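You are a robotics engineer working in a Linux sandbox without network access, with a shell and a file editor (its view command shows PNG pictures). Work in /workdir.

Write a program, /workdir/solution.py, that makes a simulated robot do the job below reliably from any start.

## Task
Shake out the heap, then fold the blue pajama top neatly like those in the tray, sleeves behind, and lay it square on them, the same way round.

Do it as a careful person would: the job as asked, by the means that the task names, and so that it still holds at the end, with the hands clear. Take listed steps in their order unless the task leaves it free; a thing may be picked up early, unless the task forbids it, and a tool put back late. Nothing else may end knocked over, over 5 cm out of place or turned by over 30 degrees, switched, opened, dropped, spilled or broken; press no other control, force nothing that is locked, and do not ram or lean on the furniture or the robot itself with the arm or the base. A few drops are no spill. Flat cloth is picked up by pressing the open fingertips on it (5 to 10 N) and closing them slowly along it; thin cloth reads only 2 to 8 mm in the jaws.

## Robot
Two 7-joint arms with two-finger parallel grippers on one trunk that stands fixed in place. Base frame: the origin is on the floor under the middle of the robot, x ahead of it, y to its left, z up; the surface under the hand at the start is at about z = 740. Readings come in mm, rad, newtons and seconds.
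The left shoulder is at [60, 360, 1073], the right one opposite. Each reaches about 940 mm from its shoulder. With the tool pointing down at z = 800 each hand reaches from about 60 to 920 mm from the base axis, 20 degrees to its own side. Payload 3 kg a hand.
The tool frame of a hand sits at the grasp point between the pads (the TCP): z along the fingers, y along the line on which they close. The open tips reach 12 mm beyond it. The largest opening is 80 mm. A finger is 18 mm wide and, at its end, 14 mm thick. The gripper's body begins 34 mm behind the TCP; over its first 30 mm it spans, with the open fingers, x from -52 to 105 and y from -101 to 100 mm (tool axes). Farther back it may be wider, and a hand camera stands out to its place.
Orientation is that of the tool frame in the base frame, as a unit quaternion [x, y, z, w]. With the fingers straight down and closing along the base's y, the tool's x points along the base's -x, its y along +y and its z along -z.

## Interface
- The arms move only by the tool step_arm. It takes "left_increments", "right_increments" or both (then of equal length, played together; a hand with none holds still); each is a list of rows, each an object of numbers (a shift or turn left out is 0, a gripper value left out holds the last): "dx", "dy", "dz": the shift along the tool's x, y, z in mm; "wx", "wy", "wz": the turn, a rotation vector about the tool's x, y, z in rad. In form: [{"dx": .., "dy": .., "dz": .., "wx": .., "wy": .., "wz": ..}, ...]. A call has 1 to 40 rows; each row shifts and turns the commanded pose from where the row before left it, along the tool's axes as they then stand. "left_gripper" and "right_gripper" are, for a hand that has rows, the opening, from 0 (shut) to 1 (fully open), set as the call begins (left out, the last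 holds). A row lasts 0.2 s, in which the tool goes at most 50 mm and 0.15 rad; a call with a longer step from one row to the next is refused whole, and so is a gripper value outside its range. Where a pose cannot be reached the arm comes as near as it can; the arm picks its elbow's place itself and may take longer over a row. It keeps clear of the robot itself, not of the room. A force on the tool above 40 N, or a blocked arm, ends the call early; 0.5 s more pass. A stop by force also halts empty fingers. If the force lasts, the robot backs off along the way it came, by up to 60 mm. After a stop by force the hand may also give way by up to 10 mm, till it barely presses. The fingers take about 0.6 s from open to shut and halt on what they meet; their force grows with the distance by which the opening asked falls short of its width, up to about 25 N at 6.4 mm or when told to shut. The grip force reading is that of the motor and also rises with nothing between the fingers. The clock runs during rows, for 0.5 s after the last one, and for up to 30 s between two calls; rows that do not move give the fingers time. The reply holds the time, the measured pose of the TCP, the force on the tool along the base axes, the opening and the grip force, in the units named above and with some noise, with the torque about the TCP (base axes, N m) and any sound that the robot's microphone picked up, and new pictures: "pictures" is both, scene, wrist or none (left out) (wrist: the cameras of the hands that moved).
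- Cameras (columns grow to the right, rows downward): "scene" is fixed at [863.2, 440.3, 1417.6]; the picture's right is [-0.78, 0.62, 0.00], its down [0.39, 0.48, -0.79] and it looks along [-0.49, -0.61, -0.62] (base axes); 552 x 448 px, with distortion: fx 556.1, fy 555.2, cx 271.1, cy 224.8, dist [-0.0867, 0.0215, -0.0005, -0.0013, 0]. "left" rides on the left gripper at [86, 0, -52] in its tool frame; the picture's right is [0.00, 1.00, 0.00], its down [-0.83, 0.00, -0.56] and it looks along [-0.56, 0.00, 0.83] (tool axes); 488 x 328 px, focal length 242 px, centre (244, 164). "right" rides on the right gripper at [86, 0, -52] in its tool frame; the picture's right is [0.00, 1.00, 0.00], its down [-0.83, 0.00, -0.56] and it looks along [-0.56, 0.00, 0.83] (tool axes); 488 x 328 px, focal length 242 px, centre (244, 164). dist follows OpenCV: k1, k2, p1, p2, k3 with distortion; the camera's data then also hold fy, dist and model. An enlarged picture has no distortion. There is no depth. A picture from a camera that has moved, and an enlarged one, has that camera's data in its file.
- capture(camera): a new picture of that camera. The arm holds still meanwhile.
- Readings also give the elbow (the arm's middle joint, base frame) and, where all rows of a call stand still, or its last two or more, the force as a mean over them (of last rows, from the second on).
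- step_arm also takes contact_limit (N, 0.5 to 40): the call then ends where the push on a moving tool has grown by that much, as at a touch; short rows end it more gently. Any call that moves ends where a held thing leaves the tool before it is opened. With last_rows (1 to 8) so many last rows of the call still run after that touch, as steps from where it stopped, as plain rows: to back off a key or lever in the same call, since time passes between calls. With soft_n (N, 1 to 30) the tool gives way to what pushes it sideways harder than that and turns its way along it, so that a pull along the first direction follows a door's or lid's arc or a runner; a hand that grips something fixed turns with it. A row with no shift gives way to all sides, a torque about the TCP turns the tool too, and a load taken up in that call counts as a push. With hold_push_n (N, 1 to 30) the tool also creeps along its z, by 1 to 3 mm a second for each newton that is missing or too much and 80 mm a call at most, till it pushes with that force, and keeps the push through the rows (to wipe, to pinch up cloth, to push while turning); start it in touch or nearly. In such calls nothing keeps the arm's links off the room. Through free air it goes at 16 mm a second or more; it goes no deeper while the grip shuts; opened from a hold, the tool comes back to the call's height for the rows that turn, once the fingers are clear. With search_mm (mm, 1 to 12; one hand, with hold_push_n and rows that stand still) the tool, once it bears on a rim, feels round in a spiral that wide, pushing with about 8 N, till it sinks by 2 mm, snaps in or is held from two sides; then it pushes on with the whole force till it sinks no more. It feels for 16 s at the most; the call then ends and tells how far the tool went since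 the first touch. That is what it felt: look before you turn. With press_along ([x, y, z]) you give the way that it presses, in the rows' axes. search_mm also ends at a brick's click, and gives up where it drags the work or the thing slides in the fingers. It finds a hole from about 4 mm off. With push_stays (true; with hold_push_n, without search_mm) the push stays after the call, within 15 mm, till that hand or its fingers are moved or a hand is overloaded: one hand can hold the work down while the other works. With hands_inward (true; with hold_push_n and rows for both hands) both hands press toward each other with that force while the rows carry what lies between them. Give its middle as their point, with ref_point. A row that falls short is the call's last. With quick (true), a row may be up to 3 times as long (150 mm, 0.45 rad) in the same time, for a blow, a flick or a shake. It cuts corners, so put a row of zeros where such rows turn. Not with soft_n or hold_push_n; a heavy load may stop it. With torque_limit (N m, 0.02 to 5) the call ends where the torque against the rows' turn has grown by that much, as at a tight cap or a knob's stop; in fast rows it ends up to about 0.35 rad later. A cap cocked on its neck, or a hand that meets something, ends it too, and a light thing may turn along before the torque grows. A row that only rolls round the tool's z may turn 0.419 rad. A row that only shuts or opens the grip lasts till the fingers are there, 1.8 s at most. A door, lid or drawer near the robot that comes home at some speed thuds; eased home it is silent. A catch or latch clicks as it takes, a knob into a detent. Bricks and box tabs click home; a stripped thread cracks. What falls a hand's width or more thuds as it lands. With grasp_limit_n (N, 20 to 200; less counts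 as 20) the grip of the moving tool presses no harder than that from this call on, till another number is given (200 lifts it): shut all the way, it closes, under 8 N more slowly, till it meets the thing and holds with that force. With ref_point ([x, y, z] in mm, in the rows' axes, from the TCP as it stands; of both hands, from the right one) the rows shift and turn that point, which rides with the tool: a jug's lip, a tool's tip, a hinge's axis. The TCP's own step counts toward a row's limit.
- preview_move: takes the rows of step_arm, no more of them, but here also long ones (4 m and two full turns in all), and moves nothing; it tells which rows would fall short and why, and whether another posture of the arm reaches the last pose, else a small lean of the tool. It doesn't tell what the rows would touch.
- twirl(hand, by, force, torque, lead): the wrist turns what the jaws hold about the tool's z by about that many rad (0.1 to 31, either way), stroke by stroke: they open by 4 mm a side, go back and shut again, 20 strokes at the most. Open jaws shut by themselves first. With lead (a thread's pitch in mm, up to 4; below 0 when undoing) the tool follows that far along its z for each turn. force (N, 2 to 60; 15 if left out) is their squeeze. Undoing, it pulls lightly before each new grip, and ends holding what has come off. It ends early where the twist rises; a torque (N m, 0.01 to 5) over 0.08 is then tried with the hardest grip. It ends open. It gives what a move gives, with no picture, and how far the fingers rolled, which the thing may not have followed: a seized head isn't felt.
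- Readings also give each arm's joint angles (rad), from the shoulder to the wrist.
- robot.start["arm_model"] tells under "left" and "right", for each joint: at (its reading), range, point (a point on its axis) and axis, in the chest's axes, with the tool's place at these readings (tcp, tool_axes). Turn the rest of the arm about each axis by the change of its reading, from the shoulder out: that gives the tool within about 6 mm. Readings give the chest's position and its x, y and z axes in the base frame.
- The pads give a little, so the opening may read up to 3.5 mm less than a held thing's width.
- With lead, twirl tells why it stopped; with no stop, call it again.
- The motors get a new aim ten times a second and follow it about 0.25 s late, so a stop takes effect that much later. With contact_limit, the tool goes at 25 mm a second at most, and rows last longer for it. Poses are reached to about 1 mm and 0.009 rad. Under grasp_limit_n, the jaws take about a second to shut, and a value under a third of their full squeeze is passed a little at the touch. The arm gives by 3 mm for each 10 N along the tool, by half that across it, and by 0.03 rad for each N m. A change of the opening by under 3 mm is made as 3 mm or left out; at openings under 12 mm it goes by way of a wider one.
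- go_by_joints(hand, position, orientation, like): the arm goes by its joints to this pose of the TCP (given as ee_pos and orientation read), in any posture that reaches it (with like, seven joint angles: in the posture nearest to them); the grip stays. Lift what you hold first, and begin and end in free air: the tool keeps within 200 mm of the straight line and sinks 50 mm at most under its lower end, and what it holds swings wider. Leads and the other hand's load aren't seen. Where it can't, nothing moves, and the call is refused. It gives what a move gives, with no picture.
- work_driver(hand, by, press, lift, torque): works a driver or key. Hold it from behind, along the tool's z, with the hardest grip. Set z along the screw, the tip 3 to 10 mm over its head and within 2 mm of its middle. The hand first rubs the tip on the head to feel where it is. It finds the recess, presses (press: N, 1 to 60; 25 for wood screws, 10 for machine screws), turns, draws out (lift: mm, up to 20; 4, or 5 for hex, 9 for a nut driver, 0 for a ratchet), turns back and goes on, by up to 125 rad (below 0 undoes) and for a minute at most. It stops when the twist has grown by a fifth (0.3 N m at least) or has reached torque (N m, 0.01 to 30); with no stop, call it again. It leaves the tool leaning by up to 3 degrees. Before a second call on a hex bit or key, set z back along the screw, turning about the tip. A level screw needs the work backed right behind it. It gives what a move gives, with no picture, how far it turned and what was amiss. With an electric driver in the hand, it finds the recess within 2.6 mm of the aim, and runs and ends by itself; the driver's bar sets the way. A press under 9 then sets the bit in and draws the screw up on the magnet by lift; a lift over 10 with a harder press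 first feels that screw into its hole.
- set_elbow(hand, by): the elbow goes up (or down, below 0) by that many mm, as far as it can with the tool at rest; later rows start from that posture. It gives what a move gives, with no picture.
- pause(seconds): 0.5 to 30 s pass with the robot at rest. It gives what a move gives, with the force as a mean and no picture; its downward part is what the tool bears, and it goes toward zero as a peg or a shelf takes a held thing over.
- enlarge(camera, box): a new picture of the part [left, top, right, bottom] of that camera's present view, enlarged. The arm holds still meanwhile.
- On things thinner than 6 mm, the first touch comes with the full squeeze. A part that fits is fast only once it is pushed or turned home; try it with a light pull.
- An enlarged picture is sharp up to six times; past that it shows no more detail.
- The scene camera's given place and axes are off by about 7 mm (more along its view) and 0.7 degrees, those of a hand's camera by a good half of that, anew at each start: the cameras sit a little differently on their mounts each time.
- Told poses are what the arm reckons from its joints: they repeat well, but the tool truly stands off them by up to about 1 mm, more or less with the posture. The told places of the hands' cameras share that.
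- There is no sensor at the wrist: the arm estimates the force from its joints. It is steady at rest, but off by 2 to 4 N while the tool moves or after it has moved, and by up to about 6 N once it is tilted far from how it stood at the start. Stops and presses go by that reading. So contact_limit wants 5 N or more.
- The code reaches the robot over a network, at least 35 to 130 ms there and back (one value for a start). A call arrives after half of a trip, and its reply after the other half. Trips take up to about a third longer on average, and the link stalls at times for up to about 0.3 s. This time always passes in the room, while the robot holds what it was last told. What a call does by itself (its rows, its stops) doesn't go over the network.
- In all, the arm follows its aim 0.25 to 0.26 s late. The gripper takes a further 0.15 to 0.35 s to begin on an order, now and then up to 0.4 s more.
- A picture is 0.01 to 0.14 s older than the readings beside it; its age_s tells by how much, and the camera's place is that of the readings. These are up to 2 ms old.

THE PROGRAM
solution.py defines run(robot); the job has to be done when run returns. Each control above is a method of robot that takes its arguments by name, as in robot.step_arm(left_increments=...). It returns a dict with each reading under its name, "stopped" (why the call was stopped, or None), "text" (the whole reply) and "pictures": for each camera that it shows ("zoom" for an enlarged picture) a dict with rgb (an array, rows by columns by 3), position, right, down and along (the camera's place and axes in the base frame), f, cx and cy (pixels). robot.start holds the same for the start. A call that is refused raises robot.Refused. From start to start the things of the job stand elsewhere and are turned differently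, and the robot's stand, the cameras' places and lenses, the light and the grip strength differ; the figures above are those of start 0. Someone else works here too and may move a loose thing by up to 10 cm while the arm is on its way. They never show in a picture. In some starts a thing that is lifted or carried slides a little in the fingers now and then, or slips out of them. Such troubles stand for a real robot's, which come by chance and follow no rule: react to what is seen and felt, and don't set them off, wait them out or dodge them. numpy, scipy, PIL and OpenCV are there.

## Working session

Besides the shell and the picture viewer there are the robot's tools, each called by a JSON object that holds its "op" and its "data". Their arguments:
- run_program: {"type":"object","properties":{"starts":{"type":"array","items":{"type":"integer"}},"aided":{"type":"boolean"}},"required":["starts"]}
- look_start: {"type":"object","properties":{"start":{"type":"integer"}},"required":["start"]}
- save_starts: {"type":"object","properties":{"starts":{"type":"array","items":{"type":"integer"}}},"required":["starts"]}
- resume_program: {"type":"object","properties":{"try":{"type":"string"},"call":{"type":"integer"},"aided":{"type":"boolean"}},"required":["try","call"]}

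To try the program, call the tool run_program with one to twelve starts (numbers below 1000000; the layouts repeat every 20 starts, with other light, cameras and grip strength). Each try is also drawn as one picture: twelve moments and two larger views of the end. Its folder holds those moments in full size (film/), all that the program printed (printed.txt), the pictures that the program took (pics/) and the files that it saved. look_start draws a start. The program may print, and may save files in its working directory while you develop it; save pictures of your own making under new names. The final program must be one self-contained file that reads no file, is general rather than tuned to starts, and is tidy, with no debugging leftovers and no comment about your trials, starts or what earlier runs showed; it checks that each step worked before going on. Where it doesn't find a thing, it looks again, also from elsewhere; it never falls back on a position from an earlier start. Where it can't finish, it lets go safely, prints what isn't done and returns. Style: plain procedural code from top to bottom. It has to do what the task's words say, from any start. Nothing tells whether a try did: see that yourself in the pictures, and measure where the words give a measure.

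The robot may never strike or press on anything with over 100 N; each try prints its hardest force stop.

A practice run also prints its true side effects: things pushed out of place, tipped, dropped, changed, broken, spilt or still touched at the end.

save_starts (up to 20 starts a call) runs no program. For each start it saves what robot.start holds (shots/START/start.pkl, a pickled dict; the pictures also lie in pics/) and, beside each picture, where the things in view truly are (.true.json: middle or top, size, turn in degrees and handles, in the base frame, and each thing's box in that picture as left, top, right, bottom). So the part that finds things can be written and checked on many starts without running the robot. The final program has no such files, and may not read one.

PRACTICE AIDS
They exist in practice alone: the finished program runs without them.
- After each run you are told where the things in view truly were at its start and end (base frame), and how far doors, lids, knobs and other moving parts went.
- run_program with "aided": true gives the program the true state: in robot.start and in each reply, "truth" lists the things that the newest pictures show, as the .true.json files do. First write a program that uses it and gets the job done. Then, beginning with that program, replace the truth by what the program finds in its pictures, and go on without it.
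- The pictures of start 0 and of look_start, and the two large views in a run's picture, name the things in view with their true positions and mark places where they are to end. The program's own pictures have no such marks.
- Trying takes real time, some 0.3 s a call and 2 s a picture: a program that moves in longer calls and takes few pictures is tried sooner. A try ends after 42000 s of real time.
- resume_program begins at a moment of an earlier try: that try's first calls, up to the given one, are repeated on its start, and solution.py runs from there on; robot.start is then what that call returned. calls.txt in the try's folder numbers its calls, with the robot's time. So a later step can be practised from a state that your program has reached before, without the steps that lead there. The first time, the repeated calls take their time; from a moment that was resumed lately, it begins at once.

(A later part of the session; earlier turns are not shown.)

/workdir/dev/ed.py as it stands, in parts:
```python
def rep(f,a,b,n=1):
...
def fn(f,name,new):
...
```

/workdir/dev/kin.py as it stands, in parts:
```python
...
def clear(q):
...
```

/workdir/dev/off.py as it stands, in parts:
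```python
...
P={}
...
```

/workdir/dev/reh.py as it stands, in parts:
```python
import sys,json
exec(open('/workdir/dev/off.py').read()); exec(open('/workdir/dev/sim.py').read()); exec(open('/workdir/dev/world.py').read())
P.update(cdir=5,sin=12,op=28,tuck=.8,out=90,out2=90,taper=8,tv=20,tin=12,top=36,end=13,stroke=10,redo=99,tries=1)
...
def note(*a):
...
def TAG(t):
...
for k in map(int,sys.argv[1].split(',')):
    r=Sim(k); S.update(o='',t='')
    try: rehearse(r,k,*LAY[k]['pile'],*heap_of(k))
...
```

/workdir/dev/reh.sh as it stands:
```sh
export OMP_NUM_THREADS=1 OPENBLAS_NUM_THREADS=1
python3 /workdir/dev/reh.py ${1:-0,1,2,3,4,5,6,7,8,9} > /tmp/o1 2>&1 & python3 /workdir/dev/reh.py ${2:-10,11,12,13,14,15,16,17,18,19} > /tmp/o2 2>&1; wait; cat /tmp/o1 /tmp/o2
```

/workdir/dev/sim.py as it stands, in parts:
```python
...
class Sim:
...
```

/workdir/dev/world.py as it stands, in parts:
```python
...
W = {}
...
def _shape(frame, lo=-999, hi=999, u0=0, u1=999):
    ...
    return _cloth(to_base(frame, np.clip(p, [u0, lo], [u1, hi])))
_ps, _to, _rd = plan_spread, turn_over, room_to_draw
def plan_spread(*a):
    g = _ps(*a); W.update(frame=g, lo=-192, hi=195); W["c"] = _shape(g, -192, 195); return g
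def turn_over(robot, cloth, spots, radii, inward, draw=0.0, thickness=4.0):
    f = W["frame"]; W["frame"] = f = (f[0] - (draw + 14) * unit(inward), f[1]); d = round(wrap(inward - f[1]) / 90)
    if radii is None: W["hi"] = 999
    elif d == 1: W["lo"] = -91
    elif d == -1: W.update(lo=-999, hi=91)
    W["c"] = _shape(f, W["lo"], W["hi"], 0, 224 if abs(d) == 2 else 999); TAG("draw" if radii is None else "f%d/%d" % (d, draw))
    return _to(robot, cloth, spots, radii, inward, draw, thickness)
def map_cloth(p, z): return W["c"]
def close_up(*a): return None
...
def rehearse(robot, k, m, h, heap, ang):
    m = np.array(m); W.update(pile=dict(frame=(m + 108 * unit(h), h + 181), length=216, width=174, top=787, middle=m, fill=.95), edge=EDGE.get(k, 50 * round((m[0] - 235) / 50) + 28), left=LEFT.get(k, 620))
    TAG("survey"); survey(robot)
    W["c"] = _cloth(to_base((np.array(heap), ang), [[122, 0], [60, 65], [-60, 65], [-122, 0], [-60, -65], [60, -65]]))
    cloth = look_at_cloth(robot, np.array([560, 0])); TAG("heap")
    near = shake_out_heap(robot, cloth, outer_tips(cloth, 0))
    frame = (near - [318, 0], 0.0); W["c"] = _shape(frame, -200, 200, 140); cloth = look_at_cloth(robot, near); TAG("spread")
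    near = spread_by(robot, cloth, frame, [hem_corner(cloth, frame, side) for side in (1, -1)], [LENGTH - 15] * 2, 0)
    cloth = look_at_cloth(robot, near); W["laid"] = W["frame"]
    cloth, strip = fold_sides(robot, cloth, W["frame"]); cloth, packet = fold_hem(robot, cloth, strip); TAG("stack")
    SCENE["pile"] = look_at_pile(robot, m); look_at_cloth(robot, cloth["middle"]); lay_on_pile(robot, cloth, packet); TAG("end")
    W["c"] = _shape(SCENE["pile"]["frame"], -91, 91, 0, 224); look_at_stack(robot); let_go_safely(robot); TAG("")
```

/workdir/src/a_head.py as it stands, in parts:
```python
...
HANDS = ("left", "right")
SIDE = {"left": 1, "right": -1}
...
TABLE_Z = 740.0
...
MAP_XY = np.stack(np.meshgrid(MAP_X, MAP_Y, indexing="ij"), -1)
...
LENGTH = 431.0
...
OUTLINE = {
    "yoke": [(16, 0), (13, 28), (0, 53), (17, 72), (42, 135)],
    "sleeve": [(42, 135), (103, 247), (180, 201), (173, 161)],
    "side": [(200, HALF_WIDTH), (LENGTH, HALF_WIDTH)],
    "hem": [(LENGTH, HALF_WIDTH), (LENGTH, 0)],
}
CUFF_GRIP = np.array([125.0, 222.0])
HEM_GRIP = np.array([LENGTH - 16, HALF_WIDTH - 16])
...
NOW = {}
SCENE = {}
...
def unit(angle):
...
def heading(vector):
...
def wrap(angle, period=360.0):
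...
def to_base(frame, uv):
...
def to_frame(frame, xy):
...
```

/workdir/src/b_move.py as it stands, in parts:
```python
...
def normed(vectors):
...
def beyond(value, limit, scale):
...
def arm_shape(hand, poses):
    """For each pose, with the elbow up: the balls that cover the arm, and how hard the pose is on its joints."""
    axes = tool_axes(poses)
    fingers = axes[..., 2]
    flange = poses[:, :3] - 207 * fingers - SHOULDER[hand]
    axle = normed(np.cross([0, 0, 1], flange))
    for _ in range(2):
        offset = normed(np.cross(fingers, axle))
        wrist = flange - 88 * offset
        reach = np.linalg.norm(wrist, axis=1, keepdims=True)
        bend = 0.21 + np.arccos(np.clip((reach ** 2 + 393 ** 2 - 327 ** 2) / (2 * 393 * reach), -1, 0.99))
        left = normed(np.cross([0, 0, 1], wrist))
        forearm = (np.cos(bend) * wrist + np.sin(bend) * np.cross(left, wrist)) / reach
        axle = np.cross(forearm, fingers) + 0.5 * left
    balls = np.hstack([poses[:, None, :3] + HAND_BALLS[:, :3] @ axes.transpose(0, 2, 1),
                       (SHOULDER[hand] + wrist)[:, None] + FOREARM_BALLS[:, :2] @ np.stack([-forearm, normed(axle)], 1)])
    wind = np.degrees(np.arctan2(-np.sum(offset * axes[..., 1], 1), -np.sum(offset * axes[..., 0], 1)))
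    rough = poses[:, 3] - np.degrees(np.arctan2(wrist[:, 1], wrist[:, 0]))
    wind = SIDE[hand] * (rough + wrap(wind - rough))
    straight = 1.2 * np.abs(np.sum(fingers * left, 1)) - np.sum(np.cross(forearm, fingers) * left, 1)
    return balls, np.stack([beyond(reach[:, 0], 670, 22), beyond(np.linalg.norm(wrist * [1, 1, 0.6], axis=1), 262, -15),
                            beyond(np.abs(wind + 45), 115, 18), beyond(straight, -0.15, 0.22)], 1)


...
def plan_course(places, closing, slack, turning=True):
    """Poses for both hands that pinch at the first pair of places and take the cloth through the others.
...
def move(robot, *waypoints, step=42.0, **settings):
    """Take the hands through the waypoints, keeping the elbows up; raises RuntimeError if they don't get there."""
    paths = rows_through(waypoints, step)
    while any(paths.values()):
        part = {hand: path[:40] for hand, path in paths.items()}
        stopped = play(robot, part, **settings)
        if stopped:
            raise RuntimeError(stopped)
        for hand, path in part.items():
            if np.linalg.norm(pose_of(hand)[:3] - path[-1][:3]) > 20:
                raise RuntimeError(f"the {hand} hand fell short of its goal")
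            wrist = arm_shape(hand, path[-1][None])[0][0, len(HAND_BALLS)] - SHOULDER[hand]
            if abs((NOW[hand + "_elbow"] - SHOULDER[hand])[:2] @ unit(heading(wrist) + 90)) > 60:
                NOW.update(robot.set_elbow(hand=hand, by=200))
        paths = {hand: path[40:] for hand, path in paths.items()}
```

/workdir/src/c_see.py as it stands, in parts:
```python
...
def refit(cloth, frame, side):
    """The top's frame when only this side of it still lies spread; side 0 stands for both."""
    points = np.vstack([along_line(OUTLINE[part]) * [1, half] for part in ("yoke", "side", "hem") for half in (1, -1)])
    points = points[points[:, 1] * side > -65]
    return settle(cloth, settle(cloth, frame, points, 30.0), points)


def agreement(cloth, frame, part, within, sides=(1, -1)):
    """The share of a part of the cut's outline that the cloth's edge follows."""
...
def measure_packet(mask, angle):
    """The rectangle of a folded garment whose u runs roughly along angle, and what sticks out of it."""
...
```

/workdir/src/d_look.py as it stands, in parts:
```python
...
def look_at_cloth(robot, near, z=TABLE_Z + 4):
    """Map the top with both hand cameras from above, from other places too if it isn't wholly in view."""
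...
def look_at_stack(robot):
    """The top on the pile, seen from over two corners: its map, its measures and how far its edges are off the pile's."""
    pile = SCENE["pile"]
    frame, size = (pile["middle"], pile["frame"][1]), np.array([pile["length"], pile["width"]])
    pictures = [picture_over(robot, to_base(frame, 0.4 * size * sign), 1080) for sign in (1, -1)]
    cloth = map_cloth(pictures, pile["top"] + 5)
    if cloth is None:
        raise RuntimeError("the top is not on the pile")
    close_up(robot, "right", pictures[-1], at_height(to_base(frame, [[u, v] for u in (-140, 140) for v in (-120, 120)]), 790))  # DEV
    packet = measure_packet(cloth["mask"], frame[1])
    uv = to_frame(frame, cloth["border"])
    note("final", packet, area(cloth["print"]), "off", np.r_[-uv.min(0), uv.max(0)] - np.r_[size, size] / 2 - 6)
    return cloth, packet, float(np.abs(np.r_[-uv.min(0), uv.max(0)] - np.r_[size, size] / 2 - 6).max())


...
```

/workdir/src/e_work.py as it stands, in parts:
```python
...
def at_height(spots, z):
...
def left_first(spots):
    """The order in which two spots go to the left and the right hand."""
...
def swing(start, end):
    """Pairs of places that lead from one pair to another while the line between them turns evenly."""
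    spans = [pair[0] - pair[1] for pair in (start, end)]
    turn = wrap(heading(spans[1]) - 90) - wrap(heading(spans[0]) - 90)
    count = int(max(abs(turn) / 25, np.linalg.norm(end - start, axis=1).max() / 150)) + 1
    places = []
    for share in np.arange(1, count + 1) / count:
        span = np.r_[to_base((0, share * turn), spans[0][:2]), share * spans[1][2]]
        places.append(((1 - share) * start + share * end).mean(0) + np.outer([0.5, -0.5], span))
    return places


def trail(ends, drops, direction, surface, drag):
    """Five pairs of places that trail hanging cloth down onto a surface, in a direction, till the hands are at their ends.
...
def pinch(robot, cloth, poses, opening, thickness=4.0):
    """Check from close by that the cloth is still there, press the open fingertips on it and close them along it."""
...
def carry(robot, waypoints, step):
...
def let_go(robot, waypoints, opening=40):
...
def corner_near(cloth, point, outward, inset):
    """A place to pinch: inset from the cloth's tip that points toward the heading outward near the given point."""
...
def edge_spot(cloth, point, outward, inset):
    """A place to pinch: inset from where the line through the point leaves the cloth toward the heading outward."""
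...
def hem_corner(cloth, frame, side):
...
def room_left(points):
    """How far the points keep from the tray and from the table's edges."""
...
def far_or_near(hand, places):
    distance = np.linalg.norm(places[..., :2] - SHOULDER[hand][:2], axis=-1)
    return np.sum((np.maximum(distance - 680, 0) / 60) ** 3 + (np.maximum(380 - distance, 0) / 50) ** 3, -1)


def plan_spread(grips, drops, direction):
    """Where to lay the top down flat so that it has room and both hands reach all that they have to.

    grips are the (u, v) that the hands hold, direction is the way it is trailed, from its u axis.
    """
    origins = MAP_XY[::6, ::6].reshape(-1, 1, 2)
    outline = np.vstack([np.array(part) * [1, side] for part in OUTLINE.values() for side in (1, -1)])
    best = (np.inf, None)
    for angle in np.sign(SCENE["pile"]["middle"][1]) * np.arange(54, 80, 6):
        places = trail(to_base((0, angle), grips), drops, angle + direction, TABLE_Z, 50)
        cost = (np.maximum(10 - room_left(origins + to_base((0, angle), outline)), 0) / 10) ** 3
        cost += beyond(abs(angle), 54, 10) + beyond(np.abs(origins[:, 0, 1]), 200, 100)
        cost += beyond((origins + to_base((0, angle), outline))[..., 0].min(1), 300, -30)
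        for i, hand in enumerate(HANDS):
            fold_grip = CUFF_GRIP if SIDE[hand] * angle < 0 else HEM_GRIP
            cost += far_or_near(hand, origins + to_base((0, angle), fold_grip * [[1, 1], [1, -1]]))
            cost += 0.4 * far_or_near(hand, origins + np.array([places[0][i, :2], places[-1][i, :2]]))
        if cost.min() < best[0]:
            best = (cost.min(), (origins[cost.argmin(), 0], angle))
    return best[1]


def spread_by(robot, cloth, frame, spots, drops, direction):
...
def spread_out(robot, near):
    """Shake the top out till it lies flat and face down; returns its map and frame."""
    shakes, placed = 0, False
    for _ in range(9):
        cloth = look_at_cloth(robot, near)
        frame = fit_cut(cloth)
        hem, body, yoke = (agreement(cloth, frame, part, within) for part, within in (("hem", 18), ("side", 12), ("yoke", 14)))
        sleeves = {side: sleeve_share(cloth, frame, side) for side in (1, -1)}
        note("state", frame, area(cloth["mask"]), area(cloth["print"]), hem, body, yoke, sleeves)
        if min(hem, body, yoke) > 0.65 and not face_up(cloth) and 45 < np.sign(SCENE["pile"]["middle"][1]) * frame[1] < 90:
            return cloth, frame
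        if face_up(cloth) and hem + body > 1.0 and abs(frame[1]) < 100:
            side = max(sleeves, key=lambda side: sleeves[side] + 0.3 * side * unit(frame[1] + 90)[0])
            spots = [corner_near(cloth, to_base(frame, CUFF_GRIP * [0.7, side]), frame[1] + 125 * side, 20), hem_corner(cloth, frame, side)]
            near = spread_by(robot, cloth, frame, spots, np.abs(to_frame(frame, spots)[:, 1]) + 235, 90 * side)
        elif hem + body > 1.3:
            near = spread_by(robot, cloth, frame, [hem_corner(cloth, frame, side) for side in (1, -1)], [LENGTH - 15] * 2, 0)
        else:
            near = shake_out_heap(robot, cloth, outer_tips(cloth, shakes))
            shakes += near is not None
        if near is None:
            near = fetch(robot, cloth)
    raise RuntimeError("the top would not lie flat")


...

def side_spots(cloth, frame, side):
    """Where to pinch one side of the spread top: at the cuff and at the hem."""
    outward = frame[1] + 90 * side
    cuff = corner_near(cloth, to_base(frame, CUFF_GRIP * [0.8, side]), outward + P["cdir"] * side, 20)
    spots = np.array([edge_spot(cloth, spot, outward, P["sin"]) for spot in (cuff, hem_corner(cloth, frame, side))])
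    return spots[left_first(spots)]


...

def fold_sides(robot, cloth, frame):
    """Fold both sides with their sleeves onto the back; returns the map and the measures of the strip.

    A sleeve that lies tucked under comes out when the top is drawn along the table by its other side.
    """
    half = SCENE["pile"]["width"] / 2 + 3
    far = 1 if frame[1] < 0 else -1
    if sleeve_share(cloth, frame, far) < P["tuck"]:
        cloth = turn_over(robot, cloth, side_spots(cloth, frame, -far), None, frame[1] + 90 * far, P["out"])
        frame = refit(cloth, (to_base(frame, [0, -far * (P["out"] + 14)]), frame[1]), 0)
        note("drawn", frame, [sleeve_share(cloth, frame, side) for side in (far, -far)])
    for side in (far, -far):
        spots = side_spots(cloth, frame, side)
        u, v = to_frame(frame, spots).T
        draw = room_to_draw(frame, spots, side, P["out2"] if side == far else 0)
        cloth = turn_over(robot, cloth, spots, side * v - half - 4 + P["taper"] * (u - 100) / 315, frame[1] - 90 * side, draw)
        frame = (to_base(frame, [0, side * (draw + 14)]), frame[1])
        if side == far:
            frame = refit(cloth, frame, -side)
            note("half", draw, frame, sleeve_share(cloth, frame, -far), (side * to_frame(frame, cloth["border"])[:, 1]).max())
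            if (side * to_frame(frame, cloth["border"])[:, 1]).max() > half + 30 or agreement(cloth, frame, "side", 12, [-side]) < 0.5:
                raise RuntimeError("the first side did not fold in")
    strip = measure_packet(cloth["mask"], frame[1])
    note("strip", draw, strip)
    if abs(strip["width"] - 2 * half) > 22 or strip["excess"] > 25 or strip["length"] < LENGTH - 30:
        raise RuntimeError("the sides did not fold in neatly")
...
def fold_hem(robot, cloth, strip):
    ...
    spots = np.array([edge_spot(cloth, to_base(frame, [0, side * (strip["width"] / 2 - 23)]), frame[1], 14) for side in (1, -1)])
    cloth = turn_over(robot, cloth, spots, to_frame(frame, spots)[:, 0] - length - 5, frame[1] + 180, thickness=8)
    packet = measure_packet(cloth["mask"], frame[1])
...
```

View /tmp/m.png

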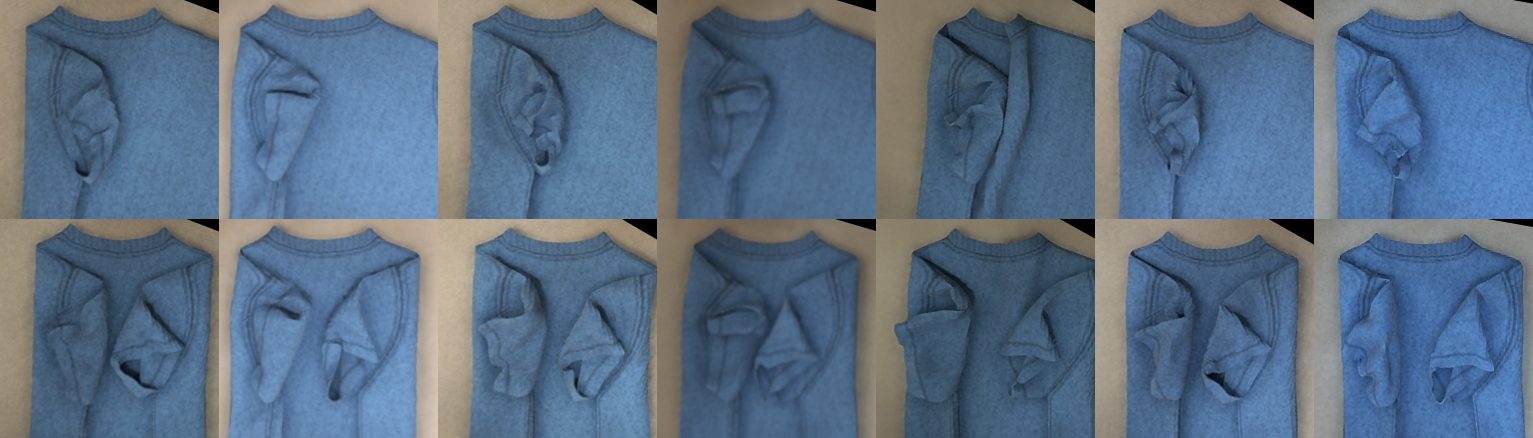

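```bash
cd /workdir && cat > /tmp/e.py <<'E'
exec(open('/workdir/dev/ed.py').read())
fn('e_work.py','room_to_draw',''); fn('e_work.py','side_spots','')
fn('e_work.py','leave','''
def leave(place, direction, strokes, sink=0):
    """Two pairs of places: the open fingers stroke the pinched edge out, and rise."""
    stroked = place + np.outer(strokes, np.r_[unit(direction), 0]) - [0, 0, sink]
    return [stroked, stroked + np.outer([20, -20], normed(place[0] - place[1])) + [0, 0, 80]]
''')
fn('e_work.py','turn_over','''
def turn_over(robot, cloth, spots, radii, strokes, inward, thickness):
    """Pinch an edge at two spots and turn it over a crease that lies radii inward of them; returns the new map."""
    order = left_first(spots)
    spots, radii, strokes = spots[order], radii[order] - P["op"] / 2, np.array(strokes)[order]
    places = [at_height(spots + np.outer(radii * (1 - unit(angle)[0]), unit(inward)),
                        TABLE_Z + 14 + 0.75 * radii * unit(angle)[1] + (8 + 2 * thickness) * angle / 180)
              for angle in (0, 35, 70, 110, 145, 180)]
    course = plan_course(places + leave(places[-1], inward, strokes, P["sink"]), inward, 8, turning=False)
    if course is None:
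        raise RuntimeError("the edge to be folded is out of reach")
    pinch(robot, cloth, course[0], P["op"], thickness)
    carry(robot, course[1:-2], 20)
    let_go(robot, course[-2:], 30)
    return look_at_cloth(robot, cloth["middle"], TABLE_Z + thickness)
''')
fn('e_work.py','fold_sides','''
def fold_sides(robot, cloth, frame):
    """Fold both sides with their sleeves onto the back; returns the map and the measures of the strip."""
    half = SCENE["pile"]["width"] / 2 + 3
    near = 1 if frame[1] > 0 else -1
    for side in (near, -near):
        outward = frame[1] + 90 * side
        cuff = corner_near(cloth, to_base(frame, CUFF_GRIP * [0.8, side]), outward + 5 * side, 20)
        spots = np.array([edge_spot(cloth, spot, outward, P["sin"]) for spot in (cuff, hem_corner(cloth, frame, side))])
        spots[:, 0] = np.maximum(spots[:, 0], SCENE["edge"] + 28)
        u, v = to_frame(frame, spots).T
        creases = half + 4 - P["taper"] * (u - 100) / 315
        cloth = turn_over(robot, cloth, spots, side * v - creases, [P["cst"], 35], outward + 180, 4)
        if side == near:
            frame = refit(cloth, frame, -side)
            note("half", frame, (side * to_frame(frame, cloth["border"])[:, 1]).max())
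            if (side * to_frame(frame, cloth["border"])[:, 1]).max() > half + 30 or agreement(cloth, frame, "side", 12, [-side]) < 0.5:
                raise RuntimeError("the first side did not fold in")
    strip = measure_packet(cloth["mask"], frame[1])
    note("strip", strip)
    if abs(strip["width"] - 2 * half) > 22 or strip["excess"] > 25 or strip["length"] < LENGTH - 30:
        raise RuntimeError("the sides did not fold in neatly")
    return cloth, strip
''')
rep('e_work.py','length - 5, frame[1] + 180, thickness=8)','length - 5, [P["hst"]] * 2, frame[1] + 180, 8)')
rep('c_see.py','; side 0 stands for both','')
fn('e_work.py','plan_spread','''
def plan_spread(grips, drops, direction):
    """Where to lay the top down flat so that it has room and both hands reach all that they have to.

    grips are the (u, v) that the hands hold, direction is the way it is trailed, from its u axis.
    """
    origins = MAP_XY[::6, ::6].reshape(-1, 1, 2)
    outline = np.vstack([np.minimum(part, [LENGTH, 220]) * [1, side] for part in OUTLINE.values() for side in (1, -1)])
    best = (np.inf, None)
    for angle in np.sign(SCENE["pile"]["middle"][1]) * np.arange(54, 86, 6):
        places = trail(to_base((0, angle), grips), drops, angle + direction, TABLE_Z, 50)
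        cost = (np.maximum(25 - room_left(origins + to_base((0, angle), outline)), 0) / 10) ** 3
        cost += beyond(abs(angle), 54, 14) + beyond(np.abs(origins[:, 0, 1]), 200, 100)
        cost += beyond((origins + places[0][:, :2])[..., 0].min(1), 290, -30)
        for i, hand in enumerate(HANDS):
            side_grip = CUFF_GRIP if SIDE[hand] * angle < 0 else HEM_GRIP
            cost += far_or_near(hand, origins + to_base((0, angle), [side_grip, side_grip * [1, -1], [LENGTH - 15, 70 * SIDE[hand]]]))
            cost += 0.4 * far_or_near(hand, origins + np.array([places[0][i, :2], places[-1][i, :2]]))
        if cost.min() < best[0]:
            best = (cost.min(), (origins[cost.argmin(), 0], angle))
    return best[1]
''')
rep('a_head.py','CUFF_GRIP = np.array([125.0, 222.0])','CUFF_GRIP = np.array([110.0, 205.0])')
rep('e_work.py','to_base(frame, CUFF_GRIP * [0.8, side])','to_base(frame, [100, side * 222])')
rep('e_work.py','to_base(frame, CUFF_GRIP * [0.7, side])','to_base(frame, [88, side * 222])')
rep('e_work.py','np.maximum(380 - distance, 0) / 50','np.maximum(400 - distance, 0) / 45')
rep('b_move.py','''unit(heading(wrist) + 90)) > 60:''','''unit(heading(wrist) + 90)) > 60 and NOW[hand + "_joint angles"][5] > 0.6:''')
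rep('b_move.py','beyond(straight, -0.15, 0.22)','beyond(straight, -0.2, 0.2)')
rep('b_move.py','path[:40]','path[:24]'); rep('b_move.py','path[40:]','path[24:]')
rep('b_move.py','/ 150)) + 1','/ 110)) + 1') if 0 else None
rep('d_look.py','0.4 * size * sign','0.3 * size * sign')
s=open('/workdir/dev/world.py').read()
a=s.index('def turn_over'); b=s.index('def map_cloth')
s=s[:a]+'''def turn_over(robot, cloth, spots, radii, strokes, inward, thickness):
    f = W["frame"]; W["frame"] = f = (f[0] - 12 * unit(inward), f[1]); d = round(wrap(inward - f[1]) / 90)
    if d == 1: W["lo"] = -91
    elif d == -1: W["hi"] = 91
    W["c"] = _shape(f, W["lo"], W["hi"], 0, 224 if abs(d) == 2 else 999); TAG("f%d" % d)
    return _to(robot, cloth, spots, radii, strokes, inward, thickness)
'''+s[b:]
s=s.replace('_ps, _to, _rd = plan_spread, turn_over, room_to_draw','_ps, _to = plan_spread, turn_over').replace('-192','-208').replace('195','215')
open('/workdir/dev/world.py','w').write(s)
s=open('/workdir/dev/reh.py').read().replace("r=Sim(k);","SCENE.clear(); W.clear(); r=Sim(k);").replace('out=90,','cst=0,hst=35,sink=4,'); open('/workdir/dev/reh.py','w').write(s)
E
python3 /tmp/e.py; bash dev/reh.sh
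```

```text
0 [408. 268.] -60.0  |spread clear-12 |f-2 1.6@6,24  |stack 1.9@0,7 
1 [552. 376.] -84.0  |survey wall-2 |f1 1.6@0,3 joint9 |f2 3.7@0,7  |stack 3.0@0,28 
2 [468. 280.] -72.0  |survey wall-3 |f-2 2.4@0,7  |stack 2.2@0,7 
3 [408. 256.] -66.0  |survey wall-13 |spread clear7 |f1 1.7@0,3 clear8 joint-104 sw-41 err-2 |f-1 clear2 joint-109 sw-50 |f2 2.1@0,7 clear-19 joint-121 q462 sw-99 err-161 FAIL the left hand fell short of its goal
4 [552. 304.] -84.0  |f2 4.3@0,0 q459 |stack 2.6@0,24 clear6 joint-24 |end joint-34
5 [480. 292.] -72.0  |survey wall1 |f-2 2.3@0,7  |stack 1.9@0,7 
6 [480. 292.] -72.0  |survey wall6 |f-2 2.3@0,7  |stack 2.0@0,7 
7 [408. 256.] -66.0  |survey wall1 |spread clear8 |f1 1.7@0,3 clear8 joint-104 sw-41 err-2 |f-1 clear1 joint-109 sw-50 |f2 2.1@0,7 clear-19 joint-121 q462 sw-99 err-161 FAIL the left hand fell short of its goal
8 [468. 280.] -72.0  |survey wall-53 |spread wall9 |f-1 wall-12 |f-2 2.4@0,7  |stack 2.4@0,7  |end wall-12
9 [420. 268.] -66.0  |survey wall7 |spread clear0 |f2 2.1@0,7  |stack 2.4@0,7 joint11
10 [468. 280.] -72.0  |f-2 2.4@0,7  |stack 2.3@0,7 
11 [432. 304.] -66.0  |survey wall7 |f2 1.9@6,24  |stack 2.2@0,7 joint11
12 [408. 256.] -66.0  |spread clear-4 |f1 1.7@0,3 joint-9 |f2 2.1@0,7 clear9 sw-33 |stack 2.9@0,7 
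13 [408. 256.] -66.0  |spread clear-17 |f1 1.7@0,3 joint-9 |f2 2.1@0,7 clear9 sw-34 |stack 2.7@0,7 
14 [408. 256.] -66.0  |survey wall0 |spread clear-7 |f1 1.7@0,3 joint-9 |f2 2.1@0,7 clear9 sw-33 |stack 2.9@0,7 joint9
15 [552. 340.] -84.0  |survey wall7 |f2 2.6@0,7 clear-8 |stack 2.8@0,24 clear8
16 [552. 304.] -84.0  |survey wall-9 |f2 4.3@0,0 q458 sw-33 |stack 2.7@0,24 
17 [516. 352.] -78.0  |f-2 4.7@2,7 clear8 joint-1 q479 |stack 2.4@0,24 clear9
18 [432. 304.] -66.0  |survey wall7 |f2 1.9@6,24  |stack 2.1@0,7 joint11
19 [552. 400.] -84.0  |survey wall-15 |f1 1.9@0,3 joint9 |f2 3.4@0,7  |stack 3.2@0,28 clear4 wall-20
```

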